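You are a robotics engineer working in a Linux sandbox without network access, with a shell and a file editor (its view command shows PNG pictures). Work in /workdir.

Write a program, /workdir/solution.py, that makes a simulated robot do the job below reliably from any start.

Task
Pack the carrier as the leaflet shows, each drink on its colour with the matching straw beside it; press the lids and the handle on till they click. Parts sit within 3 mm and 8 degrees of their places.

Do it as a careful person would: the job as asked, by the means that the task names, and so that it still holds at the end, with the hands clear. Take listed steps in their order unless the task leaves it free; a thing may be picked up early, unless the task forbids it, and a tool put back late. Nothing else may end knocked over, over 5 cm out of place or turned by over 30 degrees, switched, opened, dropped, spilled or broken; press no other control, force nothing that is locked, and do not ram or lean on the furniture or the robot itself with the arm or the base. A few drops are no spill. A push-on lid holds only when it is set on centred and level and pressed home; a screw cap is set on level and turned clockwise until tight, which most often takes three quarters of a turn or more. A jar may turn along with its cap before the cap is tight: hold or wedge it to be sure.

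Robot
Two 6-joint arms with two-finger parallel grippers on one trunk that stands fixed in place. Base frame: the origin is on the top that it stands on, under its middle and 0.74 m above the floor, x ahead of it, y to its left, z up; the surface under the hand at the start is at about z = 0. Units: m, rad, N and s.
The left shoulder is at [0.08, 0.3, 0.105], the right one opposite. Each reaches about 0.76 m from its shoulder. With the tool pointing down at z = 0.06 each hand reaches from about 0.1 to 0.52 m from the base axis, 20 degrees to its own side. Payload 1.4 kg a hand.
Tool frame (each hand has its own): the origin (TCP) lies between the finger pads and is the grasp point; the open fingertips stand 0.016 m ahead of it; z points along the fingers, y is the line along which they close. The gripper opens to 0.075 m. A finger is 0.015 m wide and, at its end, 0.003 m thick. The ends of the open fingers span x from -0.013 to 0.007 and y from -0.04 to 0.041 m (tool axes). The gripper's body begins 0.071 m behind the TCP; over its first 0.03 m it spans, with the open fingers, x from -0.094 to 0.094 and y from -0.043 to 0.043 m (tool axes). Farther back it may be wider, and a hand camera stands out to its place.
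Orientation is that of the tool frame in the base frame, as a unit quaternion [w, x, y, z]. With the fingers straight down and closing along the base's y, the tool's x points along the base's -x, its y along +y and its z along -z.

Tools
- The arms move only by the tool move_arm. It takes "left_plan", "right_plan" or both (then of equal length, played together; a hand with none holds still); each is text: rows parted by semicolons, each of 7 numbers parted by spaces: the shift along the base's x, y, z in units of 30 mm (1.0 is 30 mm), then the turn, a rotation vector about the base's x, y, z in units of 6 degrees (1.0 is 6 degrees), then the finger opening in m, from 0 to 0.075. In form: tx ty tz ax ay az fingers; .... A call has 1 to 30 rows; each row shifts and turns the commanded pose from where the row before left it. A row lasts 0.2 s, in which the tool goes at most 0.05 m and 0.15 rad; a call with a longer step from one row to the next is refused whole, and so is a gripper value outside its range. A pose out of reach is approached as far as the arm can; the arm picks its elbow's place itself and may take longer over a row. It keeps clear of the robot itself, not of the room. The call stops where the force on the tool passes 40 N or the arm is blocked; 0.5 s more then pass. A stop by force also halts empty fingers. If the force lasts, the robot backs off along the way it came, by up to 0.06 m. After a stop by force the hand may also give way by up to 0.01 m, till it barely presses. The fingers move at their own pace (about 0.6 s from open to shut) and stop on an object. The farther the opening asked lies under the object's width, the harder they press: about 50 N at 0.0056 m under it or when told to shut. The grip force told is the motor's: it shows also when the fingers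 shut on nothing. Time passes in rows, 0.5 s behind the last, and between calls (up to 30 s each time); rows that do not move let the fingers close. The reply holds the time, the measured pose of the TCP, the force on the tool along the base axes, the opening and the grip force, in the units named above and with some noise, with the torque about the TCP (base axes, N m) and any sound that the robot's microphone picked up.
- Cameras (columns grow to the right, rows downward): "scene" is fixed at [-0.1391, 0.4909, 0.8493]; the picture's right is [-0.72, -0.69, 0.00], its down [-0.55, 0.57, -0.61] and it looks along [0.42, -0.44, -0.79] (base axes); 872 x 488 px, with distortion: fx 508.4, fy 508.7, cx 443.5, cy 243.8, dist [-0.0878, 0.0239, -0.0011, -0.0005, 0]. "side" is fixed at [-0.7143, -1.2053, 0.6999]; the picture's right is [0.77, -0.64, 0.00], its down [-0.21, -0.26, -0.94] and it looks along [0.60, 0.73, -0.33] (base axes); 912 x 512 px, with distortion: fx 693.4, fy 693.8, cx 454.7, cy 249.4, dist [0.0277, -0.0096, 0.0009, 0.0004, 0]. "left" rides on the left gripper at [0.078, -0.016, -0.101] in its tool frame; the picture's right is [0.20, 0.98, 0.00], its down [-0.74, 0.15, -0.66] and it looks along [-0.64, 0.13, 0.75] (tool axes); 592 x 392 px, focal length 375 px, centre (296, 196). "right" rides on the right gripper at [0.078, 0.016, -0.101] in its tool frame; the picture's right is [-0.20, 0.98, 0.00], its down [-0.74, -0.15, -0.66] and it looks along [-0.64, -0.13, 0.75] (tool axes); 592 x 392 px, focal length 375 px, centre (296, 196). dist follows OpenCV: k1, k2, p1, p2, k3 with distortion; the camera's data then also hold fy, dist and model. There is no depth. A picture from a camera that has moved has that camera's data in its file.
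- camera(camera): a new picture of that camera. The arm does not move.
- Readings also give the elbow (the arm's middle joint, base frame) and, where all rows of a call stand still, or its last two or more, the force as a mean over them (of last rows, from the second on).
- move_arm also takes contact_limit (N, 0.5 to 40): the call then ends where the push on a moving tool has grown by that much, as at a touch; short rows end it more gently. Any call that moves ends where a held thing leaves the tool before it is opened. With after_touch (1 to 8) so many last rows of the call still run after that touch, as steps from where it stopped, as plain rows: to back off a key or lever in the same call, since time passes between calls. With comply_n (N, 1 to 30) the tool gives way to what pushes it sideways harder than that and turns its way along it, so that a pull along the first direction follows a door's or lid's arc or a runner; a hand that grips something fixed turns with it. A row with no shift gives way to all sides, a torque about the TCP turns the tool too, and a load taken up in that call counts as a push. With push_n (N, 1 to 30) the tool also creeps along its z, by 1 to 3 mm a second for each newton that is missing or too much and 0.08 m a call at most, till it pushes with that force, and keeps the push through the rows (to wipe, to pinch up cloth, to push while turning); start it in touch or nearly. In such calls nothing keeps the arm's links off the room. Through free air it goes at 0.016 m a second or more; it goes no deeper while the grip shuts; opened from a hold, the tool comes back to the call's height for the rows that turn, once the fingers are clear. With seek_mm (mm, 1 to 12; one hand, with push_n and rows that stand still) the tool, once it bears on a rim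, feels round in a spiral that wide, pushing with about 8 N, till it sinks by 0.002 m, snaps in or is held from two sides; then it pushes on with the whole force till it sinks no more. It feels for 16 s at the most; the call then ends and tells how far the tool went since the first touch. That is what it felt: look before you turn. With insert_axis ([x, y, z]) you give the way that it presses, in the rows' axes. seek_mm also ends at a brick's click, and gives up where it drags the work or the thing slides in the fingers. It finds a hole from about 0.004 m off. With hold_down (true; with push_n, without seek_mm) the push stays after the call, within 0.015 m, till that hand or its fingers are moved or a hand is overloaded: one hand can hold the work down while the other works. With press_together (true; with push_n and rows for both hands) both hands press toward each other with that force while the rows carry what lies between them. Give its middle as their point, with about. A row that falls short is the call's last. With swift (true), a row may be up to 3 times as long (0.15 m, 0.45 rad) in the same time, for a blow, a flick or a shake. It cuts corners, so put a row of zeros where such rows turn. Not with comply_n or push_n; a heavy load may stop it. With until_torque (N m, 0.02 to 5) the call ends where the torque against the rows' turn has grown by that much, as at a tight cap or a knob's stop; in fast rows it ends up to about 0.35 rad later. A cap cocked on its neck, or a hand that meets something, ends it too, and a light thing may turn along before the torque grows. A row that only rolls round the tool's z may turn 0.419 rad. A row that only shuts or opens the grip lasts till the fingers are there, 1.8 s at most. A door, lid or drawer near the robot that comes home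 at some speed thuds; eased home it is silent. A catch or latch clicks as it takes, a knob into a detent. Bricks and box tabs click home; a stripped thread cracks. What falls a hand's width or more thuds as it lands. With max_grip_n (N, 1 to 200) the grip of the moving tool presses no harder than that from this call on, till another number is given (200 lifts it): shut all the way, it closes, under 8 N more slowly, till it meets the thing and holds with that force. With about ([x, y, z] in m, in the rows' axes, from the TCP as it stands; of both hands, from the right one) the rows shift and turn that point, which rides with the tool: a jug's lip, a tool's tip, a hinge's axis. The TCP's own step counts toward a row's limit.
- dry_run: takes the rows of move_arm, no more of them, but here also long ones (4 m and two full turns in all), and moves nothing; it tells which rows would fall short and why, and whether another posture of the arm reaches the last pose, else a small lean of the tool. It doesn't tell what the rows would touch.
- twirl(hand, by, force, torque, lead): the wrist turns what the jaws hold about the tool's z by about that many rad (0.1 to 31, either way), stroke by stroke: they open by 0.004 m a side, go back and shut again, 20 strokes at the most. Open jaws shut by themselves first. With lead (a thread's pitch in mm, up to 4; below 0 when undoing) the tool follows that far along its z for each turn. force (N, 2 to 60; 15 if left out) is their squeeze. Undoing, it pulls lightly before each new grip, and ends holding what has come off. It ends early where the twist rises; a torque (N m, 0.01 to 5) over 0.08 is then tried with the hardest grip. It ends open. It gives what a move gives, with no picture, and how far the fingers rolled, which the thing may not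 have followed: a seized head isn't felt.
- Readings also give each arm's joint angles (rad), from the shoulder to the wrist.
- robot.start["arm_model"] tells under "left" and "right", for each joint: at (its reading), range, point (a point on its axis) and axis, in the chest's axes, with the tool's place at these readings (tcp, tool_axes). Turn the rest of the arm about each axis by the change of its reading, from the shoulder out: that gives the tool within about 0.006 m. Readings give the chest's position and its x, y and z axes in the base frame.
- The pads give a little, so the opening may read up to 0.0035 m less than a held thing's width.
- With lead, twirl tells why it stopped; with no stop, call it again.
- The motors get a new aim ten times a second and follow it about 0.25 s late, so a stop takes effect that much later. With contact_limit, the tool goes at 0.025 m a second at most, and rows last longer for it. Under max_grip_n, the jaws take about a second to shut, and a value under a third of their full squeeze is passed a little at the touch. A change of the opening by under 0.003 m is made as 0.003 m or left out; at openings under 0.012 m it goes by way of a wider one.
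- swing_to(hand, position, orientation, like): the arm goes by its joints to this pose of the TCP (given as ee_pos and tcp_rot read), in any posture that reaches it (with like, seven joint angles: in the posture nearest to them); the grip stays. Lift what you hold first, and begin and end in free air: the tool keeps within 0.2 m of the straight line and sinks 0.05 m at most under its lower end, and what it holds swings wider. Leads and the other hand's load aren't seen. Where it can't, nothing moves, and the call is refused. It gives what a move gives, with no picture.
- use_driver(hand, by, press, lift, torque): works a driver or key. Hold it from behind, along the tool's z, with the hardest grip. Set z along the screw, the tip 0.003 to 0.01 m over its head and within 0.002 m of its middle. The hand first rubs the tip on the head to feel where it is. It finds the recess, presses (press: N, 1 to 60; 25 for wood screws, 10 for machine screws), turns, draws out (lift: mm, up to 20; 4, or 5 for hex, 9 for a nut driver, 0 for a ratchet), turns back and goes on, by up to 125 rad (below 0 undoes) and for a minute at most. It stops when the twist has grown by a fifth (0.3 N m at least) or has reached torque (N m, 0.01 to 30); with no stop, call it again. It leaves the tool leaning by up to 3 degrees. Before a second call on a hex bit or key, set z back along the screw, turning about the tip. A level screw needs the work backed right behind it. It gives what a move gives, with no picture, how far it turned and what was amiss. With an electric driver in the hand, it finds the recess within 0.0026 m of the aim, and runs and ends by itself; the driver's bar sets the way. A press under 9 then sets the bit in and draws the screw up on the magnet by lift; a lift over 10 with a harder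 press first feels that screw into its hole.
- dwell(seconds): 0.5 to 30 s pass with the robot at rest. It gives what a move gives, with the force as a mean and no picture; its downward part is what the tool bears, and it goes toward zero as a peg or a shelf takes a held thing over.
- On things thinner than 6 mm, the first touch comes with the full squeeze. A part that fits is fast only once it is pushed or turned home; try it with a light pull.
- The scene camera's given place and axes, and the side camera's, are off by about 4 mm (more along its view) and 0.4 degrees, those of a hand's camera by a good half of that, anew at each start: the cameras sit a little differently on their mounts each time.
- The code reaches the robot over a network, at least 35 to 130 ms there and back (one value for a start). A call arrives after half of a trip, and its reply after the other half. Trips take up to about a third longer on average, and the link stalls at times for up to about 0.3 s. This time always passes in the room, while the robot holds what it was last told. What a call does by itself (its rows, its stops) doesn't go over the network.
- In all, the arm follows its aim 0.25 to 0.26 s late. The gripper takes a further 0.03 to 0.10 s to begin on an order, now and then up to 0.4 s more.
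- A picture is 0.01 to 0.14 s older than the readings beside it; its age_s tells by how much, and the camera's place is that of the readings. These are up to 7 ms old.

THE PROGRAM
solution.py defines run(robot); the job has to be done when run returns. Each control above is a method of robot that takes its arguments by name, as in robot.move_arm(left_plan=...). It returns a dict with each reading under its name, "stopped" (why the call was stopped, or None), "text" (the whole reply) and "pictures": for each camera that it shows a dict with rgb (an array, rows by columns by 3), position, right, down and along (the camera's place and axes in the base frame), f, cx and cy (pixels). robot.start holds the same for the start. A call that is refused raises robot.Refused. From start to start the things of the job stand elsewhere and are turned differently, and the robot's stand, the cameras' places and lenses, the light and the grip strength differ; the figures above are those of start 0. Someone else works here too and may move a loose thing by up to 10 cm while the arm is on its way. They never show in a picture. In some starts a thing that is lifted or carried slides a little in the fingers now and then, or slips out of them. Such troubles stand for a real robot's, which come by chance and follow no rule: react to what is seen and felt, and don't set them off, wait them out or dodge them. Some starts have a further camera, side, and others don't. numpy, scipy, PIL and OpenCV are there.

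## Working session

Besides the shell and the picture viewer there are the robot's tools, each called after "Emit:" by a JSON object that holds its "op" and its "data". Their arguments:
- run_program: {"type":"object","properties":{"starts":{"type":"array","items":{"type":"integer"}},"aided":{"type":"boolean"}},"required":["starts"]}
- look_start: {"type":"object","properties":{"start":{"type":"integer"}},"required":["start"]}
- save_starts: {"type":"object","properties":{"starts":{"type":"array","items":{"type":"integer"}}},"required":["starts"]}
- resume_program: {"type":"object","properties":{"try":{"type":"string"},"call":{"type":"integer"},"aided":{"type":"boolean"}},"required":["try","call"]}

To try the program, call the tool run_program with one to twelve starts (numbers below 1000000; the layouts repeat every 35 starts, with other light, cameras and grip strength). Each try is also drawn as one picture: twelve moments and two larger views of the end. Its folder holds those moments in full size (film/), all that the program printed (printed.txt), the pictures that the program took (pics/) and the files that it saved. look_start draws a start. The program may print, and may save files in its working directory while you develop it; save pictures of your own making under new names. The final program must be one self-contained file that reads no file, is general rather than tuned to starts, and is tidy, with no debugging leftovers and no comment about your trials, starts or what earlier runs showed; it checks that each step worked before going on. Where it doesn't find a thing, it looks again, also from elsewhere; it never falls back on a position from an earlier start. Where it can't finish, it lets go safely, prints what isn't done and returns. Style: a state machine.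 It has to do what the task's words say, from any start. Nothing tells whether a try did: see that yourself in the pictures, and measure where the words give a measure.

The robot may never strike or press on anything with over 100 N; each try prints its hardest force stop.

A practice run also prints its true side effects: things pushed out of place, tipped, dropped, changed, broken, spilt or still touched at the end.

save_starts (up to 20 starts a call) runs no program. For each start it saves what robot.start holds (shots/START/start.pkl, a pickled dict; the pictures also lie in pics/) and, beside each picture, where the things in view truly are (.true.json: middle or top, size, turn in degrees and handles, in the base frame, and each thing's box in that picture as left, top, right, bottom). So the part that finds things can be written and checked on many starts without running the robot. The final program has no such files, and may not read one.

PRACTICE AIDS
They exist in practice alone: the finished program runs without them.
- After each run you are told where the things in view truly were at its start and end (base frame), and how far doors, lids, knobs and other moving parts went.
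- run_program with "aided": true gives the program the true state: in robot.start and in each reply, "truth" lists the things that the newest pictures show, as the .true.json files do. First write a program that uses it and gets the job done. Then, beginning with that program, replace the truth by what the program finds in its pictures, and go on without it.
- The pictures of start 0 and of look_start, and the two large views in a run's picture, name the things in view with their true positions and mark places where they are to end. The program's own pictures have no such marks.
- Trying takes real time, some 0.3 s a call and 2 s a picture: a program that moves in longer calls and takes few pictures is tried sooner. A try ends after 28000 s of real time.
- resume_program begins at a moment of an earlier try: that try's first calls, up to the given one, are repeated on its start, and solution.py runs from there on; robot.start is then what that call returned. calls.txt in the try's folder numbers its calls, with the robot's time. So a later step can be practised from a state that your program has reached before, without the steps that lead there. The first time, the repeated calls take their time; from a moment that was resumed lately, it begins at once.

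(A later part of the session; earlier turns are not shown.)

```bash
cd /workdir; cat src/p8_job.py; cat tail.py devlib.py mk.py dev.py lg.py ov.py rp.py ed.py
```

```text
# ---------------------------------------------------------------- the job

State = Enum("State", "RAISE SURVEY CHOOSE APPROACH GRASP LIFT CARRY ALIGN INSERT PRESS RELEASE CHECK RECOVER FINISH DONE")
TABLE_GRID = np.array([(x, y, z) for x in np.arange(0.1, 0.52, 0.04) for y in np.arange(-0.6, 0.75, 0.04) for z in (0.0, 0.09)])
LID_SEAT = 78.5 * MM
HOVER = 0.012


@dataclass(eq=False)
class Task:
    """One seat to fill: the step of the leaflet, the parts that would do, and the seat's pose in its host."""
    name: str
    step: int
    parts: list
    host: Thing
    local: np.ndarray
    part: Thing = None
    done: bool = False
    setbacks: int = 0


def leaflet():
    """All parts, and the tasks that the leaflet sets."""
    carrier = Thing("carrier", CARRIER)
    drinks = {colour: Thing(f"{colour} drink", drink(colour)) for colour in COLOURS}
    lids = [Thing(f"lid {k + 1}", LID) for k in range(len(COLOURS))]

    def into_carrier(step_number, thing, place):
        return Task(thing.name, step_number, [thing], carrier, pose(np.array([*place, FLOOR]) * MM))

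    tasks = [into_carrier(2, drinks[colour], WELLS[colour]) for colour in COLOURS]
    tasks += [Task(f"lid of the {colour} drink", 3, lids, drinks[colour], pose(LID_SEAT * UP)) for colour in COLOURS]
    tasks += [into_carrier(4, Thing("bottle", BOTTLE), (107, 0)), into_carrier(4, Thing("ice pack", PACK), (0, 0))]
    tasks += [into_carrier(5, Thing(f"{colour} straw", straw(colour)), SOCKETS[colour]) for colour in COLOURS]
    tasks += [into_carrier(6, Thing("handle", HANDLE), (0, 0))]
    return [carrier] + list(dict.fromkeys(part for task in tasks for part in task.parts)), tasks


def tolerance(shift_mm, turn_deg):
    """The matrix that scales an error so that it is one at these sizes."""
    return np.sqrt(inverse(spread(shift_mm, turn_deg)))


class Job:
    """The state machine. Each state is a method that returns the next state."""

    def __init__(self, robot):
        self.arms = [Arm(robot, side) for side in JOINT_SIGN]
        things, self.tasks = leaflet()
        self.belief = Belief(self.arms, things)
        self.pilot = Pilot(self.belief)
        self.carrier = self.belief.carrier
        self.times_seen, self.survey_looks = np.zeros(len(TABLE_GRID)), 0
        self.task = self.part = self.plan = self.arm = None
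        self.spin = np.eye(4)
        self.entries = 0

    def run(self, state=State.RAISE):
        while state is not State.DONE:
            try:
                state = getattr(self, f"on_{state.name.lower()}")()
            except Blocked as trouble:
                state = self.setback(trouble)

    # ---- helpers

    @property
    def other(self):
        return next(arm for arm in self.arms if arm is not self.arm)

    def setback(self, why):
        print(f"{self.task.name if self.task else 'looking round'}: {why}")
        if self.task:
            self.task.setbacks += 1
        return State.RECOVER

    def seat(self, task):
        return self.belief.where(task.host) @ task.local

    def offset(self, task):
        """How a task's part lies off its seat: sideways, upward, tilted and turned."""
        local = inverse(self.seat(task)) @ self.belief.where(task.part)
        turned = 0.0 if task.part.kind.round else np.arcsin(min(1, abs(local[0, 1])))
        return norm(local[:2, 3]), local[2, 3], np.arccos(min(1, local[2, 2])), turned

    def grasp_pose(self, back=0.0):
        return self.belief.where(self.part) @ self.plan.hold @ pose(-back * UP)

    def in_hand(self):
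        return inverse(self.belief.where(self.arm)) @ self.belief.where(self.part)

    def seat_pose(self, height):
        """The tool's pose with the part that high over its seat."""
        return self.seat(self.task) @ pose(height * UP) @ self.spin @ inverse(self.in_hand())

    def holding(self):
        return self.part is not None and self.part.parent is self.arm and abs(self.arm.opening / MM - self.plan.grip.width) < 6

    def settle_over_seat(self, height, loose=1.0):
        scale = tolerance((0.8, 0.8, 2.0), (1.5, 1.5, 10 if self.part.kind.round else 0.8)) / loose
        return self.pilot.settle(self.arm, self.seat_pose(height), self.in_hand()[:3, 3], scale)

    # ---- states

    def on_raise(self):
        for arm in self.arms:
            arm.follow([arm.q - 0.5 * np.eye(6)[1]], LADEN)
            arm.set_jaws(OPEN)
        return State.SURVEY

    def interest(self, wanted):
        """How much a look at each point of the table's grid is worth."""
        def near(things, radius):
            places = np.array([self.belief.where(thing)[:3, 3] for thing in things]).reshape(-1, 1, 3)
            return np.exp(-0.5 * (norm((TABLE_GRID - places)[..., :2], axis=2) / radius) ** 2).max(0, initial=0)

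        if self.carrier.local is None:
            return np.exp(-np.abs(TABLE_GRID - [0.35, 0.1, 0]).sum(1) / 0.1) * 0.3 ** self.times_seen
        loose = [thing for thing in self.belief.known() if thing.parent is None and thing is not self.carrier]
        worth = 0.01 + any(thing.local is None for thing in wanted) * (0.15 + near(loose, 0.07))
        worth += 3 * near([thing for thing in wanted if thing.missing], 0.08)
        worth += 3 * near([thing for thing in wanted if thing.local is not None and not thing.missing], 0.03)
        return worth * 0.3 ** self.times_seen

    def on_survey(self):
        """Looks round until every loose part has been seen twice, and the carrier by both hands."""
        wanted = [thing for thing in self.belief.things if thing.parent is None and (thing.missing or thing.sightings < 2)]
        blind = [arm for arm in self.arms if not self.belief.carrier_views[arm]]
        self.pilot.wary = bool(wanted or blind) and self.survey_looks < 30
        if not self.pilot.wary:
            self.times_seen[:], self.survey_looks = 0, 0
            return State.CHOOSE if self.carrier.local is not None else State.FINISH
        self.survey_looks += 1
        if blind and self.carrier.local is not None:
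            seen = self.pilot.inspect(blind, apply(self.belief.where(self.carrier), CARRIER.rims["rim"][0][::8]), (0.2, 0.32))
        else:
            seen = self.pilot.inspect(self.arms, TABLE_GRID, (0.24, 0.38), self.interest(wanted))
        if seen:
            self.times_seen += self.belief.sees(*seen, TABLE_GRID)
        return State.SURVEY

    def on_choose(self):
        """Picks the next seat of the leaflet's current step, and the best way to fill it."""
        self.task = self.part = None
        waiting = [task for task in self.tasks if not task.done and task.setbacks < 6
                   and (task.host is self.carrier or task.host.parent is self.carrier)]
        if not waiting:
            return State.FINISH
        self.task = min(waiting, key=lambda task: (task.step, task.setbacks // 2, -self.seat(task)[0, 3]))
        parts = [part for part in self.task.parts if part.local is not None and not part.missing and part.parent is None]
        if not parts:
            self.task.setbacks += 2
            return State.SURVEY
        self.part = self.task.part = min(parts, key=lambda part: norm(self.belief.where(part)[:3, 3] - self.seat(self.task)[:3, 3]))
        options = plans(self.belief, self.part, self.seat(self.task))
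        if not options:
            return self.setback("no grip reaches both the part and its seat")
        self.plan, self.arm, self.entries = options[0], options[0].arm, 0
        self.belief.heed = [self.carrier, self.part]
        return State.APPROACH

    def on_approach(self):
        """Brings the open fingers round the part, looking again at each stage."""
        arm, planned = self.arm, self.belief.where(self.part)
        self.pilot.park(self.other)
        arm.set_jaws(jaw_room(self.plan.grip))
        if not self.pilot.travel(arm, self.pilot.space(arm).joints(self.grasp_pose(BACK_OFF))):
            return self.setback("no way to the part")
        for back in (0.03, 0.0):
            self.belief.look(arm)
            if self.part.missing:
                return self.setback("the part isn't where it was")
            if norm(self.belief.where(self.part)[:3, 3] - planned[:3, 3]) > 0.015:
                return State.RECOVER
            self.pilot.slide(arm, self.grasp_pose(back))
        return State.GRASP

    def on_grasp(self):
        arm, part, grip = self.arm, self.part, self.plan.grip
        self.belief.look(arm)
        if part.missing:
            return self.setback("the part isn't between the fingers")
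        axes = np.kron(np.eye(2), self.grasp_pose()[:3, :3].T)
        self.pilot.settle(arm, self.grasp_pose(), np.zeros(3), tolerance((1.8, 1.0, 1.8), (1.2, 3, 1.2)) @ axes)
        arm.set_jaws(0, part.kind.squeeze)
        if abs(arm.opening / MM - grip.width) > 6:
            return self.setback(f"the fingers closed to {arm.opening / MM:.0f} mm")
        self.belief.take(part, arm, grip)
        return State.LIFT

    def on_lift(self):
        height = lift_height(self.part)
        self.belief.leave_stand(self.part)
        self.pilot.slide(self.arm, pose(height * UP) @ self.belief.where(self.arm))
        self.belief.look(self.arm)
        return State.CARRY if self.holding() else self.setback("the part didn't come along")

    def on_carry(self):
        """Takes the part to just over its seat, turned the way that leaves the hand most room."""
        kind = self.part.kind
        space = Space(self.belief, self.arm, self.arm.opening + 0.01, ignore=[self.part])
        turns = spins(kind)
        tools = self.seat(self.task) @ turns @ inverse(self.in_hand())
        costs = space.effort(pick_stages(tools, kind.depth + HOVER), least=0.0)
        for k in np.argsort(costs)[:4]:
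            self.spin = turns[k]
            if np.isfinite(costs[k]) and self.pilot.travel(self.arm, space.joints(self.seat_pose(kind.depth + HOVER))):
                return State.ALIGN
        return self.setback("no way to the seat")

    def on_align(self):
        """Measures the part against its seat, with the other hand's camera too if need be, and centres it."""
        arm, part, host = self.arm, self.part, self.task.host
        self.belief.look(arm)
        if not self.holding():
            return self.setback("the part has left the fingers")
        if self.carrier.missing or norm(self.offset(self.task)[0]) > 0.02:
            return self.setback("the seat isn't where it was")
        self.pilot.slide(arm, self.seat_pose(part.kind.depth + 0.004))
        self.belief.look(arm)
        if norm(self.belief.doubt(part, host)[:2]) > 0.9 * MM or self.entries > 0:
            targets = apply(self.seat(self.task) @ pose(part.kind.depth * UP), part.kind.foot)
            line_of_sight = unit(targets.mean(0) - self.belief.camera(arm)[:3, 3])
            self.pilot.inspect([self.other], targets, (0.15, 0.3), shuns=line_of_sight)
        self.settle_over_seat(part.kind.depth + 0.003)
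        return State.INSERT

    def on_insert(self):
        arm, kind = self.arm, self.part.kind
        self.entries += 1
        self.pilot.slide(arm, self.seat_pose(-0.003), SLOW / 2)
        self.belief.look(arm)
        sideways, up, tilt, _ = self.offset(self.task)
        if up > kind.depth - 0.004 and not kind.press:
            if self.entries > 5:
                return self.setback("the part doesn't go in")
            self.pilot.slide(arm, self.seat_pose(kind.depth + 0.006))
            return State.ALIGN
        return State.PRESS if kind.press else State.RELEASE

    def on_press(self):
        arm, kind = self.arm, self.part.kind
        arm.heard, start = "", arm.aim.copy()
        strain = self.pilot.push(arm, self.in_hand()[:3, 3], -UP * kind.press)
        for share in np.linspace(0.25, 1, 7):
            arm.send(np.linspace(arm.aim, start + share * strain, 4)[1:])
            if "snap" in arm.heard and kind is LID:
                break
        arm.relax()
        self.belief.look(arm)
        return State.RELEASE

    def on_release(self):
        arm = self.arm
        arm.set_jaws(self.arm.opening + 0.012, self.part.kind.squeeze)
        self.belief.give(self.part, self.task.host, self.task.local)
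        self.pilot.slide(arm, self.belief.where(arm) @ pose(-BACK_OFF * UP))
        return State.CHECK

    def on_check(self):
        self.belief.look(self.arm)
        self.task.done = True
        return State.CHOOSE

    def on_recover(self):
        """Gets the hand clear after trouble."""
        arm = self.arm
        if self.part is None:
            return State.SURVEY
        arm.relax()
        if self.holding():
            self.pilot.slide(arm, pose(0.03 * UP) @ self.belief.where(arm))
            return State.CARRY if self.task.setbacks < 6 else State.DONE
        if self.part.parent is arm:
            self.belief.lose(self.part)
        arm.set_jaws(jaw_room(self.plan.grip))
        self.pilot.slide(arm, self.belief.where(arm) @ pose(-BACK_OFF * UP))
        self.task = self.part = None
        return State.SURVEY

    def on_finish(self):
        for arm in self.arms:
            self.pilot.park(arm)
        return State.DONE


def run(robot):
    Job(robot).run()
import os,sys,traceback,types
STOP_STEP=99;MAX_REC=4;RESUME=None
class Spy:
    def __init__(s,robot):
        s.r=robot;s.Refused=robot.Refused;s.start=robot.start;s.n=0;s.truth=[];s.t=0;s.calls=[]
    def __getattr__(s,k):
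        f=getattr(s.r,k)
        def g(**kw):
            s.n+=1;r=f(**kw)
            if 'time' in r:s.t=r['time']
            if r.get('pictures'):s.truth=r.get('truth') or [];s.pic=r['pictures']
            if k!='camera':
                ex=[l for l in r['text'].split('\n') if l.strip() and not l.split(':')[0].replace('left_','').replace('right_','') in('time','ee_pos','tcp_rot','wrist_force','mean force','wrist_torque','opening','gripper_force','joint angles','elbow','head pan, tilt','chest position','chest axes') and 'joints allow' not in l]
                if ex or r['stopped']:LOG('   TEXT',r['stopped'],ex)
            return r
        return g
_lf=None
def LOG(*a):
    global _lf
    if _lf is None:_lf=open('log.txt','w')
    _lf.write(' '.join(str(x) for x in a)+'\n');_lf.flush()
class Pk(pickle.Pickler):
    def persistent_id(s,o):
        if isinstance(o,Spy):return 'robot'
        if isinstance(o,Kind):return 'kind:'+o.name+':'+str(o.solids[0].colour)
        if isinstance(o,type) and o.__name__ in OWN:return 'cls:'+o.__name__
OWN=('Job','Task','Thing','Arm','Belief','Pilot','Plan','Grip','Solid')
def save(job,name,**kw):
    with open(name,'wb') as f:Pk(f).dump(dict(job=job,**kw))
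def load(name,robot=None):
    K={'kind:'+t.kind.name+':'+str(t.kind.solids[0].colour):t.kind for t in leaflet()[0]}
    class U(pickle.Unpickler):
        def persistent_load(s,p):return robot if p=='robot' else globals()[p[4:]] if p.startswith('cls:') else K[p]
    return U(open(name,'rb')).load()
Pk.reducer_override=lambda s,o:(_new,(type(o),),o.__dict__) if type(o).__name__ in OWN and not isinstance(o,type) else NotImplemented
import copyreg;_new=copyreg.__newobj__
def run(robot):
    spy=Spy(robot);os.makedirs('ov',exist_ok=True);os.makedirs('st',exist_ok=True);state=State.RAISE
    if RESUME:
        d=load(RESUME,spy);job=d['job'];state=State[d['state']];spy.n=d['n']
    else: job=Job(spy)
    b=job.belief;_look=Belief.look;trace_absorb(LOG)
    def rel(t,h):
        x,y=nearest(b,t,spy.truth),nearest(b,h,spy.truth)
        return None if x[0] is None or y[0] is None else (x[1]-y[1])*1000
    def look(s,arm):
        t0=time.process_time();_shoot=arm.shoot
        def shoot():
            p=_shoot();del arm.shoot;save(job,'st/look%03d.pkl'%(s.looks+1),side=arm.side,pic={k:v for k,v in p.items()},truth=spy.truth,n=spy.n);return p
        arm.shoot=shoot;v=_look(s,arm);cv2.imwrite('ov/%03d.jpg'%s.looks,overlay(s,arm,v),[1,92]);o=''
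        if job.part is not None and job.part.local is not None:
            x,e=nearest(b,job.part,spy.truth);o='part %s seen %d'%(job.part.name,job.part.seen_at==s.looks)
            if x:o+=' true %s tilt %s yaw %s err-vs-host %s'%(np.array(x['centre'])*1000,x['tilt'],x['yaw'],rel(job.part,job.task.host))
            if job.part.parent is not None:
                L=inverse(job.seat(job.task))@b.where(job.part);o+=' | off %s tilt %.1f doubt %s'%(L[:3,3]*1000,job.offset(job.task)[2]/DEG,b.doubt(job.part,job.task.host)[:3]*1000)
        LOG('  look',s.looks,arm.side,'%.1fs'%(time.process_time()-t0),o,'missing',[t.name for t in s.known() if t.missing],'unknown',sum(t.local is None for t in s.things));return v
    Belief.look=look
    _settle=Pilot.settle
    def settle(s,arm,tool,point,scale,*a,**k):
        n=spy.n;e0=s.error(arm,tool,point);r=_settle(s,arm,tool,point,scale,*a,**k);e=s.error(arm,tool,point)
        LOG('  settle %d steps'%(spy.n-n),e0[:3]*1000,e0[3:]/DEG,'->',e[:3]*1000,e[3:]/DEG,'%.1f'%r);return r
    Pilot.settle=settle
    _send=Arm.send
    def send(a,aims,**k):
        q0=a.q.copy()
        try:_send(a,aims,**k)
        finally:
            spy.calls.append(dict(n=spy.n,side=a.side,q0=q0,q=a.q.copy(),aim=a.aim.copy(),rows=len(aims),F=a.force,op=a.opening,state=cur[0]))
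            if cur[0] in('PRESS','INSERT','LIFT','RELEASE'):LOG('   send',len(aims),'tcp',b.where(a)[:3,3]*1000,'lag',(a.aim-a.q)*1000,'F',a.force,'op %.1f'%(a.opening*1000))
    Arm.send=send;cur=['']
    def wrap(st):
        f=getattr(Job,'on_'+st.name.lower())
        def g(s):
            cur[0]=st.name;save(job,'st/%04d_%s.pkl'%(spy.n,st.name),state=st.name,n=spy.n)
            LOG(st.name,'call',spy.n,'t %.0f'%spy.t,(s.task.name+' '+s.arm.side+' lean %.0f grip %s cost %.1f op %.1f'%(np.degrees(np.arctan2(-s.plan.hold[2,0],-s.plan.hold[2,2])),s.plan.grip.point,s.plan.cost,s.arm.opening*1000)) if s.task and s.plan else '')
            if st is State.APPROACH and s.task.step>STOP_STEP:return State.DONE
            return f(s)
        setattr(Job,'on_'+st.name.lower(),g)
    for st in State:
        if st is not State.DONE:wrap(st)
    _sb=Job.setback
    def sb(s,why):LOG('SETBACK',why);return _sb(s,why)
    Job.setback=sb
    _r=Job.on_recover;cnt=[0]
    def rec(s):
        cnt[0]+=1
        return State.DONE if cnt[0]>MAX_REC else _r(s)
    Job.on_recover=rec
    try:job.run(state)
    except Exception:LOG(traceback.format_exc());print(traceback.format_exc()[-600:])
    pickle.dump(spy.calls,open('calls.pkl','wb'));print('done',[t.name for t in job.tasks if t.done],'calls',spy.n,'looks',b.looks)
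# dev helpers; exec'd after source()
import pickle,json,time
np.set_printoptions(precision=1,suppress=True,linewidth=200)
def all_things():
    T=[Thing('carrier',CARRIER)]
    T+=[Thing(c+' drink',drink(c)) for c in COLOURS]+[Thing('lid %d'%k,LID) for k in range(4)]
    T+=[Thing('bottle',BOTTLE),Thing('ice pack',PACK)]+[Thing(c+' straw',straw(c)) for c in COLOURS]+[Thing('handle',HANDLE)]
    return T
TN={'carrier':'cup carrier','drink':'jelly drink','lid':'drink lid','bottle':'syrup bottle','ice pack':'tall ice pack','straw':'wide straw','handle':'carrier handle'}
def mid(b,t):
    c=np.vstack([s.corners for s in t.kind.solids]);return apply(b.where(t),((c.min(0)+c.max(0))/2)[None])[0]
def nearest(b,t,TH):
    c=[x for x in TH if x['name']==TN[t.kind.name]]
    if not c:return None,None
    m=mid(b,t);x=min(c,key=lambda x:norm(m-x['centre']));return x,m-x['centre']
def overlay(b,arm,view,scale=1):
    im=np.clip(view.rgb[...,::-1],0,255).astype(np.uint8).copy()
    im=cv2.resize(im,None,fx=scale,fy=scale,interpolation=cv2.INTER_CUBIC)
    for t in b.known():
        w=inverse(b.camera(arm))@b.where(t)
        e=outline(view,t.solids,t.kind.rims,w,b.seen_from(arm,[t]))
        col=(0,0,255) if t.missing else (0,255,0) if t.seen_at==b.looks else (255,255,0)
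        for p in view.project(e.points): 
            x,y=np.rint((p+.5)*scale-.5).astype(int);im[y,x]=col
            if scale>1: im[y:y+2,x:x+2]=col
    return im
def trace_absorb(out=print):
    _a=Belief.absorb
    def absorb(s,arm,node,found):
        exp,rates=s.relative(arm,node);soft=np.eye(6);I=soft@found.information
        d=twist_of(inverse(exp)@found.where);pull=soft@found.pull+I@d;C=rates@s.covariance@rates.T
        Ci=np.linalg.pinv(I,rcond=1e-9);nis=pull@Ci@np.linalg.solve(np.eye(6)+I@C,pull)
        _a(s,arm,node,found)
        out('    ',getattr(node,'name','fingers'),'n',found.count,'sup %.2f'%found.support,'nis %.0f'%nis,d[:3]*1000,d[3:]/DEG)
    Belief.absorb=absorb
import sys
from dev import source
# python mk.py final | python mk.py dev "CFG overrides"
s=source(9)
if sys.argv[1]!='final': s+='\n# ======== dev tail\n'+open('/workdir/devlib.py').read()+open('/workdir/tail.py').read()+'\n'+'\n'.join(sys.argv[2:])+'\n'
open('/workdir/solution.py','w').write(s);compile(s,'s','exec')
import glob,pickle,json,os
def source(upto=99):
    return ''.join(open(f).read() for f in sorted(glob.glob('/workdir/src/p[0-9]_*.py')) if int(os.path.basename(f)[1])<=upto)
# python lg.py run [task substring] [v]  : compact log
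import sys,re
L=open(f'runs/{sys.argv[1]}/log.txt').read().split('\n');key=sys.argv[2] if len(sys.argv)>2 else '';v=sys.argv[3] if len(sys.argv)>3 else ''
on=not key
for l in L:
    m=re.match(r'^([A-Z]+) call (\d+) t (\d+) ?(.*)',l)
    if m:
        on=key in l and (m[1]!='CHOOSE')
        if on:print(l if m[1]=='APPROACH' else '%s %s t%s %s'%(m[1],m[2],m[3],l[l.rfind('op '):] if m[4] else ''))
        continue
    if not on:continue
    if l.startswith('     ') and 'm' not in v:continue
    if l.startswith('   send') and 's' not in v:continue
    l=re.sub(r' missing \[\]| unknown 0|\d\.\ds part [a-z]+ ?[a-z0-9]*(?= seen)','',l);print(re.sub(r'\s+',' ',l).replace('[ ','[')[:200])
import sys;from mont import mont
r=sys.argv[1];a=sys.argv[2:];sc=1
if a[0].startswith('x'):sc=float(a.pop(0)[1:])
fs=[f'runs/{x.split(":")[0] if ":" in x else r}/ov/%03d.jpg'%int(x.split(':')[-1]) for x in a];mont(fs,'view/a.png',3 if len(fs)>4 else 2,sc,a)
# replay a run's looks with the current vision code.  python rp.py run [v] ; import for helpers
from dev import source
import glob,sys,os
exec(source(9));exec(open('devlib.py').read());exec(open('tail.py').read())
def events(run):
    E=[]
    for f in sorted(glob.glob(f'runs/{run}/st/*.pkl')):
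        nm=os.path.basename(f)
        if nm.startswith('look') or nm.split('_')[1][:-4] in('LIFT','RELEASE'):
            d=load(f);d['name']=nm;E.append(d)
    return sorted(E,key=lambda d:(d['n'],'state' in d))
def replay(run,upto=10**9):
    E=events(run);j0=E[0]['job'];arms=j0.arms;things,tasks=leaflet();b=Belief(arms,things);N={t.name:t for t in things}
    for d in E:
        j=d['job']
        for a,o in zip(arms,j.arms):a.q,a.aim,a.opening=o.q.copy(),o.aim.copy(),o.opening
        part=task=None
        if j.part is not None and j.part.local is not None:
            part=N[j.part.name];task=next(t for t in tasks if t.name==j.task.name)
            if part.kind is LID:
                c=[t for t in b.known() if t.kind is LID];part=min(c,key=lambda t:norm(b.where(t)[:3,3]-j.belief.where(j.part)[:3,3])) if c else None
            task.part=part
        if 'state' in d:
            arm=arms[j.arms.index(j.arm)]
            if part is None or part.local is None:continue
            if d['state']=='LIFT':b.take(part,arm,j.plan.grip);b.leave_stand(part)
            else:b.give(part,task.host,task.local)
            continue
        arm=next(a for a in arms if a.side==d['side']);arm.shoot=lambda:d['pic'];b.heed=[part,b.carrier]
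        if b.looks>=upto:return
        v=b.look(arm);yield d,b,arm,v,part,task
def true_pose(x):return pose(x['centre'][:2]+[x['foot_top_z'][0]],[0,0,x['yaw']*DEG])
if __name__=='__main__':
    run=sys.argv[1];V=len(sys.argv)>2
    if V:trace_absorb()
    os.makedirs(f'runs/rp/ov',exist_ok=True);U=[];M={};errs={}
    for d,b,arm,v,part,task in replay(run):
        cv2.imwrite('runs/rp/ov/%03d.jpg'%b.looks,overlay(b,arm,v),[1,92]);U.append(sum(t.local is None for t in b.things))
        for t in b.known():
            if t.missing:M.setdefault(t.name,[]).append(b.looks)
        o=''
        if part is not None and part.local is not None and isinstance(part.parent,Arm) and norm((inverse(b.where(task.host)@task.local)@b.where(part))[:2,3])<.02:
            x,y=nearest(b,part,d['truth']),nearest(b,task.host,d['truth'])
            if x[0] and y[0]:e=(x[1]-y[1])*1000;errs.setdefault(part.kind.name,[]).append(np.r_[e,np.degrees(np.arccos(b.where(part)[2,2]))-x[0]['tilt'],b.looks]);o=e
        if V:print('look',b.looks,arm.side,part and part.name,o,[t.name for t in b.known() if t.missing])
    print(run,'unknown',U[:U.index(0)+1] if 0 in U else U[:35],[t.name for t in b.things if t.local is None],'missing',M)
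    for k,e in errs.items():e=np.array(e);print('  ',k,len(e),'mean',e.mean(0)[:4],'rms',np.sqrt((e**2).mean(0))[:4],'worst',e[norm(e[:,:2],axis=1).argmax()])
def sub(f,*pairs):
    import glob
    p=glob.glob(f'/workdir/src/{f}*')[0] if f[0]=='p' and f[1].isdigit() else '/workdir/'+f;s=open(p).read()
    for a,b in zip(pairs[::2],pairs[1::2]):
        assert s.count(a)==1,(s.count(a),a[:80]);s=s.replace(a,b)
    open(p,'w').write(s)
def cut(f,start,end,new):
    import glob
    p=glob.glob(f'/workdir/src/{f}*')[0] if f[0]=='p' and f[1].isdigit() else '/workdir/'+f;s=open(p).read()
    assert s.count(start)==1,(s.count(start),start);i=s.index(start);j=len(s) if end is None else s.index(end,i+1);open(p,'w').write(s[:i]+new+s[j:])
```

```bash
cd /workdir; ls runs | tail -15; ls runs/011_start7 | head; for s in 0 1 2 3 4 5 6 7; do echo == $s; cat runs/011_start$s/printed.txt | cut -c1-200 | head -12; done; cat an15.py
```

```text
007_start8
008_start2
009_start2
010_start2
010_start5
010_start8
011_start0
011_start1
011_start2
011_start3
011_start4
011_start5
011_start6
011_start7
rp
calls.pkl
calls.txt
film
film.png
log.txt
ov
pics
printed.txt
solution.py
st
== 0
green drink: no way to the seat
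green drink: no way to the seat
green drink: no way to the seat
blue straw: no way to the seat
blue straw: no way to the seat
done ['green drink', 'blue drink', 'yellow drink', 'pink drink', 'lid of the green drink', 'lid of the blue drink', 'lid of the yellow drink', 'lid of the pink drink', 'bottle', 'ice pack', 'yellow st
== 1
blue drink: the fingers closed to 0 mm
blue drink: the fingers closed to 0 mm
blue drink: the fingers closed to 0 mm
blue drink: the fingers closed to 0 mm
blue drink: the fingers closed to 0 mm
done ['green drink', 'yellow drink', 'pink drink'] calls 175 looks 52
== 2
bottle: no way to the seat
bottle: no way to the seat
done ['green drink', 'blue drink', 'yellow drink', 'pink drink', 'lid of the green drink', 'lid of the blue drink', 'lid of the yellow drink', 'lid of the pink drink', 'bottle', 'ice pack', 'green str
== 3
ice pack: no way to the seat
ice pack: no way to the seat
ice pack: no way to the seat
ice pack: no way to the seat
bottle: no way to the seat
done ['green drink', 'blue drink', 'yellow drink', 'pink drink', 'lid of the green drink', 'lid of the blue drink', 'lid of the yellow drink', 'lid of the pink drink', 'ice pack'] calls 313 looks 90
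== 4
green drink: no way to the seat
green drink: no way to the seat
lid of the pink drink: the part isn't between the fingers
lid of the pink drink: the part isn't between the fingers
lid of the pink drink: the part isn't where it was
done ['green drink', 'blue drink', 'yellow drink', 'pink drink', 'lid of the green drink', 'lid of the blue drink', 'lid of the yellow drink'] calls 274 looks 82
== 5
ice pack: no way to the seat
ice pack: no way to the seat
ice pack: no way to the seat
ice pack: no way to the seat
ice pack: no way to the seat
done ['green drink', 'blue drink', 'yellow drink', 'pink drink', 'lid of the green drink', 'lid of the blue drink', 'lid of the yellow drink', 'lid of the pink drink'] calls 272 looks 81
== 6
ice pack: no way to the seat
ice pack: no way to the seat
handle: no way to the seat
done ['green drink', 'blue drink', 'yellow drink', 'pink drink', 'lid of the green drink', 'lid of the blue drink', 'lid of the yellow drink', 'lid of the pink drink', 'bottle', 'ice pack', 'green str
== 7
bottle: no way to the seat
handle: the left arm stopped: stopped in row 3 (left hand): the arm was blocked; the commanded pose is now the measured one
handle: the left arm stopped: stopped in row 7 (left hand): the force on the tool passed its limit at 43 N (the readings are from after the stop); the commanded pose is now the measured one
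handle: the left arm stopped: stopped in row 3 (left hand): the force on the tool passed its limit at 40 N (the readings are from after the stop); the commanded pose is now the measured one
looking round: the left arm refused a move: row 3 steps farther than a row can; nothing moved
done ['green drink', 'blue drink', 'yellow drink', 'pink drink', 'lid of the green drink', 'lid of the blue drink', 'lid of the yellow drink', 'lid of the pink drink', 'bottle', 'ice pack', 'green str
from rp import *
for run,key in (a.split(':') for a in sys.argv[1:]):
  L=open(f'runs/{run}/log.txt').read().split('\n');n=0
  for i,l in enumerate(L):
    if l.startswith('SETBACK no way to the seat'):
        st=[x for x in L[:i] if x.startswith('CARRY')][-1]
        if key not in st:continue
        j=load(f'runs/{run}/st/%04d_CARRY.pkl'%int(st.split()[2]))['job'];b=j.belief;kind=j.part.kind
        sp=Space(b,j.arm,j.arm.opening+.01,ignore=[j.part]);turns=spins(kind);tools=j.seat(j.task)@turns@inverse(j.in_hand());c=sp.effort(pick_stages(tools,kind.depth+HOVER),least=0.)
        k=c.argmin();j.spin=turns[k];g=sp.joints(j.seat_pose(kind.depth+HOVER));s2=j.pilot.space(j.arm);q=b.joints(j.arm)
        print(run,st[:70],'cost %.1f'%c[k],'floor',s2.floor,'gaps',s2.clearance(np.array([q,g]))*1000,'play',s2.play(np.array([q,g]))*57,q/DEG,g/DEG,flush=True)
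        n+=1
        if n>1:break
```

```bash
cd /workdir; python lg.py 011_start2 handle s | tail -40;  python lg.py 011_start6 handle s | tail -32
```

```text
APPROACH call 477 t 879 handle right lean 30 grip (0, 0, 134) cost 0.8 op 22.9
 look 137 right seen 1 true [380. -380. 74.] tilt 0 yaw -90.0 err-vs-host [0.3 -0.3 0.6]
 look 138 right seen 1 true [380. -380. 74.] tilt 0 yaw -90.0 err-vs-host [0.2 -0.3 0.6]
GRASP 484 t891 op 38.1
 look 139 right seen 1 true [380. -380. 74.] tilt 0 yaw -90.0 err-vs-host [0.2 -0.3 0.6]
 settle 3 steps [2.6 2.5 -1.8] [0.1 0.2 0.3] -> [-0.6 -0.4 -0.3] [-0.4 0.4 0.1] 0.7
LIFT 489 t895 op 17.0
 send 9 tcp [372.9 -382. 171.9] lag [-6.3 22.9 -31.9 16.7 10.1 -4.8] F [-3.4 2.4 -4.8] op 17.0
 look 140 right seen 1 true [377. -378. 108.] tilt 0 yaw -90.0 err-vs-host [-0.2 -0.2 1.3] | off [-108.5 450.1 29.8] tilt 0.6 doubt [1. 1.5 0.7]
CARRY 491 t897 op 17.0
ALIGN 494 t927 op 17.0
 look 141 right seen 1 true [339. 84. 105.] tilt 0 yaw -9.0 err-vs-host [-0.5 0.2 0.6] | off [3.5 0.4 26.1] tilt 0.0 doubt [0.8 1.1 0.5]
 look 142 right seen 1 true [339. 85. 95.] tilt 1 yaw -9.0 err-vs-host [0.1 0.1 0.1] | off [3.7 -0.1 15.6] tilt 0.7 doubt [0.7 0.9 0.5]
 look 143 left seen 1 true [339. 85. 94.] tilt 1 yaw -9.0 err-vs-host [0.3 0.7 0.5] | off [3.6 -0.7 15. ] tilt 0.7 doubt [0.6 0.6 0.3]
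 settle 7 steps [3.5 -1.3 3. ] [0.3 -0.6 0.1] -> [-0. 1. 0.2] [0.1 0.4 0.2] 1.3
INSERT 506 t940 op 17.0
 send 9 tcp [336.6 79.6 142.1] lag [-4.5 -12.5 12.5 -13.6 11.4 -5.6] F [5.2 5.8 3.7] op 17.0
 look 144 right seen 1 true [341. 84. 79.] tilt 1 yaw -9.0 err-vs-host [0.2 0.3 0.3] | off [0.4 -0.3 -0.1] tilt 0.4 doubt [0.5 0.6 0.3]
PRESS 508 t942 op 17.0
 send 3 tcp [335. 79.9 140.9] lag [-5.4 34.1 42.5 51.4 -3. -3.1] F [3.8 3.2 9.7] op 17.0
 send 3 tcp [334.3 79.3 139.8] lag [-5.1 65.2 43.8 94.2 -11.3 -2.7] F [2.1 2.7 14.2] op 17.0
 send 3 tcp [333. 78.2 138.2] lag [-6.2 89.6 56.4 123.4 -17.4 -2.4] F [-1.8 -1.9 13.7] op 17.0
 TEXT None ['heard: snap']
 send 3 tcp [333.5 77.6 136.7] lag [-4.8 110.6 73.5 154.3 -25.1 -0.3] F [-0.1 -0.3 17.6] op 17.0
 send 3 tcp [332.6 76.9 133.9] lag [-5.1 132.9 84.4 186.9 -32.9 0.1] F [1.1 0.6 22. ] op 17.0
 send 3 tcp [333.1 76.7 128.6] lag [-4.2 145.3 101.2 218.4 -41.1 1.3] F [0.9 1.1 24.2] op 17.0
 send 3 tcp [332. 77.6 127.7] lag [-6.3 166.7 119.3 249.8 -49.5 1.7] F [0.8 0.5 27.9] op 17.0
 send 13 tcp [335.4 80.8 140.7] lag [-0.9 16.3 8.4 13.6 -3.7 -3.5] F [1.4 -0.7 3.2] op 17.0
 look 145 right seen 1 true [342. 84. 78.] tilt 0 yaw -9.0 err-vs-host [-0.5 1.2 -0.2] | off [0. -1.6 -1.7] tilt 0.7 doubt [0.5 0.6 0.3]
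RELEASE 517 t954 op 17.0
 send 1 tcp [338. 79. 141.4] lag [1.8 17.4 8.6 13.2 -5.6 -3.5] F [0.7 0.8 0.8] op 29.2
 send 11 tcp [331.4 51. 188.8] lag [-6.3 -18.2 -24. 21.2 5.2 -3.6] F [-0.6 1. -2.4] op 29.2
CHECK 519 t959 op 29.2
 look 146 right seen 1 true [342. 84. 78.] tilt 0 yaw -9.0 err-vs-host [0. -0.2 1.4] | off [0. 0.1 -0. ] tilt 0.1 doubt [0.5 0.7 0.3]
 settle 2 steps [1.2 2.9 1.5] [0.2 -0.5 -0. ] -> [0.3 -0.1 0.9] [-0.3 0.2 -0.2] 0.6
LIFT 466 t808 op 17.2
 send 9 tcp [386.9 -427.6 167.2] lag [1.3 18.9 -32. 16. 6.9 10.2] F [-4.2 2.7 -4.3] op 17.2
 look 134 right seen 1 true [378. -429. 105.] tilt 1 yaw -90.0 err-vs-host [-0. -0.6 0.7] | off [389. 47.6 26.2] tilt 0.6 doubt [1. 1.4 0.7]
CARRY 468 t810 op 17.2
SETBACK no way to the seat
RECOVER 468 t810 op 17.2
CARRY 470 t837 op 17.0
ALIGN 472 t866 op 17.0
 look 135 right seen 1 true [353. -39. 97.] tilt 0 yaw -93.0 err-vs-host [-1.3 0.3 1.8] | off [1.2 0.5 19.4] tilt 0.7 doubt [0.7 1.1 0.5]
 look 136 right seen 1 true [351. -37. 92.] tilt 1 yaw -93.0 err-vs-host [-0.7 -0.3 1.6] | off [0.2 -1.6 14.1] tilt 0.6 doubt [0.7 0.9 0.5]
 look 137 left seen 1 true [351. -36. 92.] tilt 1 yaw -93.0 err-vs-host [-0.3 -1.4 1.2] | off [0.2 -1.2 13.8] tilt 0.6 doubt [0.6 0.6 0.4]
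 settle 8 steps [1.2 0.2 4.2] [0.6 0.1 -0.2] -> [0.2 0.8 3.5] [0.6 0.2 -0. ] 2.1
INSERT 485 t881 op 17.0
 send 9 tcp [359.2 -35.5 143.3] lag [-5.3 -7. 13. -21.2 15.4 -7.6] F [3. 4.6 4.4] op 17.0
 look 138 right seen 1 true [352. -38. 79.] tilt 0 yaw -93.0 err-vs-host [0.2 -0.7 1.3] | off [0.9 0.9 0.8] tilt 0.6 doubt [0.6 0.6 0.4]
PRESS 487 t883 op 17.0
 send 3 tcp [357.9 -35.7 143.1] lag [-5.4 39. 32.9 32.8 38.7 -7.7] F [1.6 2.6 10.7] op 17.0
 send 3 tcp [357.9 -36. 142.4] lag [-4.7 59.7 45.6 58.8 51.5 -5.7] F [0. 1.8 13.6] op 17.0
 TEXT None ['heard: snap']
 send 3 tcp [357.6 -36.4 141. ] lag [-4. 79.3 57.4 84.4 63.6 -5.7] F [0.6 0.4 18. ] op 17.0
 send 3 tcp [356.3 -37. 139.8] lag [-4.8 98.7 71.3 103.8 76.8 -5.8] F [-0.3 0.2 20. ] op 17.0
 send 3 tcp [355.3 -37.7 135.9] lag [-4.6 112.4 82.9 125.9 88.5 -5.8] F [0.4 1.6 24.5] op 17.0
 send 3 tcp [354.5 -36.9 133.6] lag [-7.3 126.2 99.6 147.9 102.3 -3.9] F [0.7 1.5 26.5] op 17.0
 send 3 tcp [354.9 -37.7 133.4] lag [-4.6 146.1 115.3 170.7 114.8 -5.9] F [-0.3 -0.9 29.9] op 17.0
 send 9 tcp [358.9 -35.9 142.9] lag [0.4 16.4 6.3 9.9 7.5 -0.6] F [1.4 0.8 3.7] op 17.0
 look 139 right seen 1 true [352. -39. 78.] tilt 0 yaw -93.0 err-vs-host [0.2 0.2 1.2] | off [0.6 1.4 -0.2] tilt 0.9 doubt [0.6 0.6 0.4]
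RELEASE 496 t894 op 17.0
 send 1 tcp [359. -36.6 142.4] lag [0.9 16.5 4.7 10.2 7.8 -0.6] F [0.9 0.6 2.3] op 29.1
 send 11 tcp [328.7 -35.5 190.9] lag [4.4 -13.9 -25.5 15.4 -12.1 6.5] F [1.7 -0.9 -2.9] op 29.1
CHECK 498 t899 op 29.1
 look 140 right seen 1 true [352. -38. 78.] tilt 0 yaw -93.0 err-vs-host [-0.1 0. 1.4] | off [0. -0. -0.] tilt 0.1 doubt [0.5 0.7 0.3]
```

```bash
cd /workdir; python lg.py 011_start7 handle s | tail -60 | cut -c1-190
```

```text
 send 3 tcp [333.4 220.7 135.9] lag [4. 22.7 64.5 140.9 -34.6 -1.5] F [-8.2 2.4 18.2] op 17.2
 TEXT None ['heard: snap', 'stops so far: 2, the hardest at 43 N']
 send 3 tcp [332.2 220.9 132.6] lag [5.7 34.2 83.1 212.9 -49.7 0.1] F [-15. 4. 23.7] op 17.2
 TEXT None ['stops so far: 2, the hardest at 43 N']
 send 3 tcp [331.1 220.9 129.5] lag [7.9 46. 100.7 288. -63.5 -0.5] F [-14.7 5. 27. ] op 17.2
 TEXT None ['stops so far: 2, the hardest at 43 N']
 send 3 tcp [330.9 221. 128.2] lag [7.4 57.3 122.5 364.3 -75.5 -1.2] F [-20.4 5. 31.2] op 17.2
 TEXT stopped in row 3 (left hand): the force on the tool passed its limit at 40 N (the readings are from after the stop); the commanded pose is now the measured one ['stops so far: 3, the h
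 send 3 tcp [332.3 222.4 137.3] lag [0. 0. 0. 0. 0. 0.] F [-4.4 2.6 4.1] op 17.2
SETBACK the left arm stopped: stopped in row 3 (left hand): the force on the tool passed its limit at 40 N (the readings are from after the stop); the commanded pose is now the measured one
RECOVER 543 t926 op 17.2
 TEXT None ['stops so far: 3, the hardest at 43 N']
 TEXT None ['stops so far: 3, the hardest at 43 N']
CARRY 545 t928 op 17.2
 TEXT None ['stops so far: 3, the hardest at 43 N']
ALIGN 546 t930 op 17.2
 look 146 left seen 1 true [330. 224. 78.] tilt 0 yaw -85.0 err-vs-host [-6.8 1.7 0.5] | off [-2.7 -7.2 -1. ] tilt 0.6 doubt [1.3 1.9 0.6]
 TEXT None ['stops so far: 3, the hardest at 43 N']
 look 147 left seen 1 true [332. 224. 80.] tilt 1 yaw -85.0 err-vs-host [-6.9 0.2 0.6] | off [-1.2 -7.7 0.2] tilt 2.3 doubt [1. 1.4 0.4]
 TEXT None ['stops so far: 3, the hardest at 43 N']
 TEXT None ['stops so far: 3, the hardest at 43 N']
 look 148 right seen 1 true [332. 224. 80.] tilt 1 yaw -85.0 err-vs-host [-4. -0.3 0.4] | off [0.1 -5.2 -0. ] tilt 1.7 doubt [0.9 0.8 0.3]
 TEXT None ['stops so far: 3, the hardest at 43 N']
 TEXT None ['stops so far: 3, the hardest at 43 N']
 TEXT None ['stops so far: 3, the hardest at 43 N']
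 TEXT None ['stops so far: 3, the hardest at 43 N']
 TEXT None ['stops so far: 3, the hardest at 43 N']
 TEXT None ['stops so far: 3, the hardest at 43 N']
 TEXT None ['stops so far: 3, the hardest at 43 N']
 TEXT None ['stops so far: 3, the hardest at 43 N']
 settle 8 steps [5.1 0.6 18. ] [0.2 -1.7 0.1] -> [18.2 -3.5 16.1] [-0.6 -3.2 1.5] 24.7
INSERT 560 t944 op 17.4
 TEXT None ['stops so far: 3, the hardest at 43 N']
 send 13 tcp [326.2 226.2 137.2] lag [-0.9 11.9 15.3 -65.4 14.8 19.3] F [-10.5 2.9 8.7] op 17.6
 look 149 left seen 1 true [329. 226. 78.] tilt 0 yaw -86.0 err-vs-host [-6.1 3.3 -2.7] | off [-5.1 -7.1 -4.2] tilt 1.4 doubt [0.8 0.7 0.3]
PRESS 562 t947 op 17.6
 TEXT None ['stops so far: 3, the hardest at 43 N']
 send 3 tcp [325.8 225.6 135.2] lag [1.2 35.7 53.4 81.6 -19.2 17.6] F [-14.9 6.2 16.3] op 17.6
 TEXT None ['stops so far: 3, the hardest at 43 N']
 send 3 tcp [325.4 224.5 133.7] lag [5.7 43.1 73.8 154.8 -41.5 17.8] F [-18.5 7.5 20. ] op 17.6
 TEXT None ['stops so far: 3, the hardest at 43 N']
 send 3 tcp [324. 225.4 129.7] lag [8.5 53. 89.5 221.4 -63.6 16. ] F [-21.2 9.3 23.3] op 17.6
 TEXT None ['stops so far: 3, the hardest at 43 N']
 send 3 tcp [323.7 224.9 128.4] lag [9.6 61.4 111.7 290.9 -79.5 16. ] F [-20.6 8. 27.5] op 17.6
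 TEXT None ["left hand out of reach, approached as far as the arm can: row 2 (row 2: the arm would meet the robot's body; short by 0.005 m and 0.017 rad)", 'stops so far: 3, the hardest at 4
 send 3 tcp [323.6 225. 127.9] lag [9.5 73.9 132.7 362.9 -96.8 14.2] F [-22.1 5.3 30.4] op 17.6
 TEXT None ["left hand out of reach, approached as far as the arm can: row 1 (row 1: the arm would meet the robot's body; short by 0.009 m and 0.035 rad)", 'stops so far: 3, the hardest at 4
 send 3 tcp [323.7 225. 127.9] lag [9.3 86.1 155. 434.7 -114.2 12.4] F [-22.1 6.4 29.3] op 17.6
 TEXT None ["left hand out of reach, approached as far as the arm can: row 1 (row 1: the arm would meet the robot's body; short by 0.009 m and 0.035 rad)", 'stops so far: 3, the hardest at 4
 send 3 tcp [323.8 224.9 127.9] lag [9.3 98.3 176.8 508. -131.6 10.5] F [-22. 5.8 29.9] op 17.6
 TEXT None ['stops so far: 3, the hardest at 43 N']
 send 26 tcp [361.1 208.2 138.3] lag [-13.7 -191.9 -19.1 355. -2.5 -73.7] F [-13.7 14.2 13.2] op 17.8
 look 150 left seen 1 true [363. 209. 80.] tilt 1 yaw -87.0 err-vs-host [30.2 -15.2 -2.9] | off [16.8 28.9 -3.4] tilt 1.2 doubt [1.5 2. 0.8]
RELEASE 571 t960 op 17.8
 TEXT None ['stops so far: 3, the hardest at 43 N']
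 send 1 tcp [371.4 203.8 151.4] lag [-10.3 -227.6 -19.1 475. -31.1 -57.6] F [-3.6 5.2 3.8] op 29.9
 TEXT None ['stops so far: 3, the hardest at 43 N']
 send 13 tcp [363.3 166.7 200.9] lag [-71.4 -340.1 -23.9 734.3 54.8 -176.6] F [3.9 -3. 0.1] op 29.7
CHECK 573 t965 op 29.7
 look 151 left seen 0 true [371. 201. 78.] tilt 0 yaw -87.0 err-vs-host [0. 0. 1.5] | off [0. 0. 0.] tilt 0.0 doubt [0.7 0.7 0.3]
```

View /workdir/runs/011_start7/film.png

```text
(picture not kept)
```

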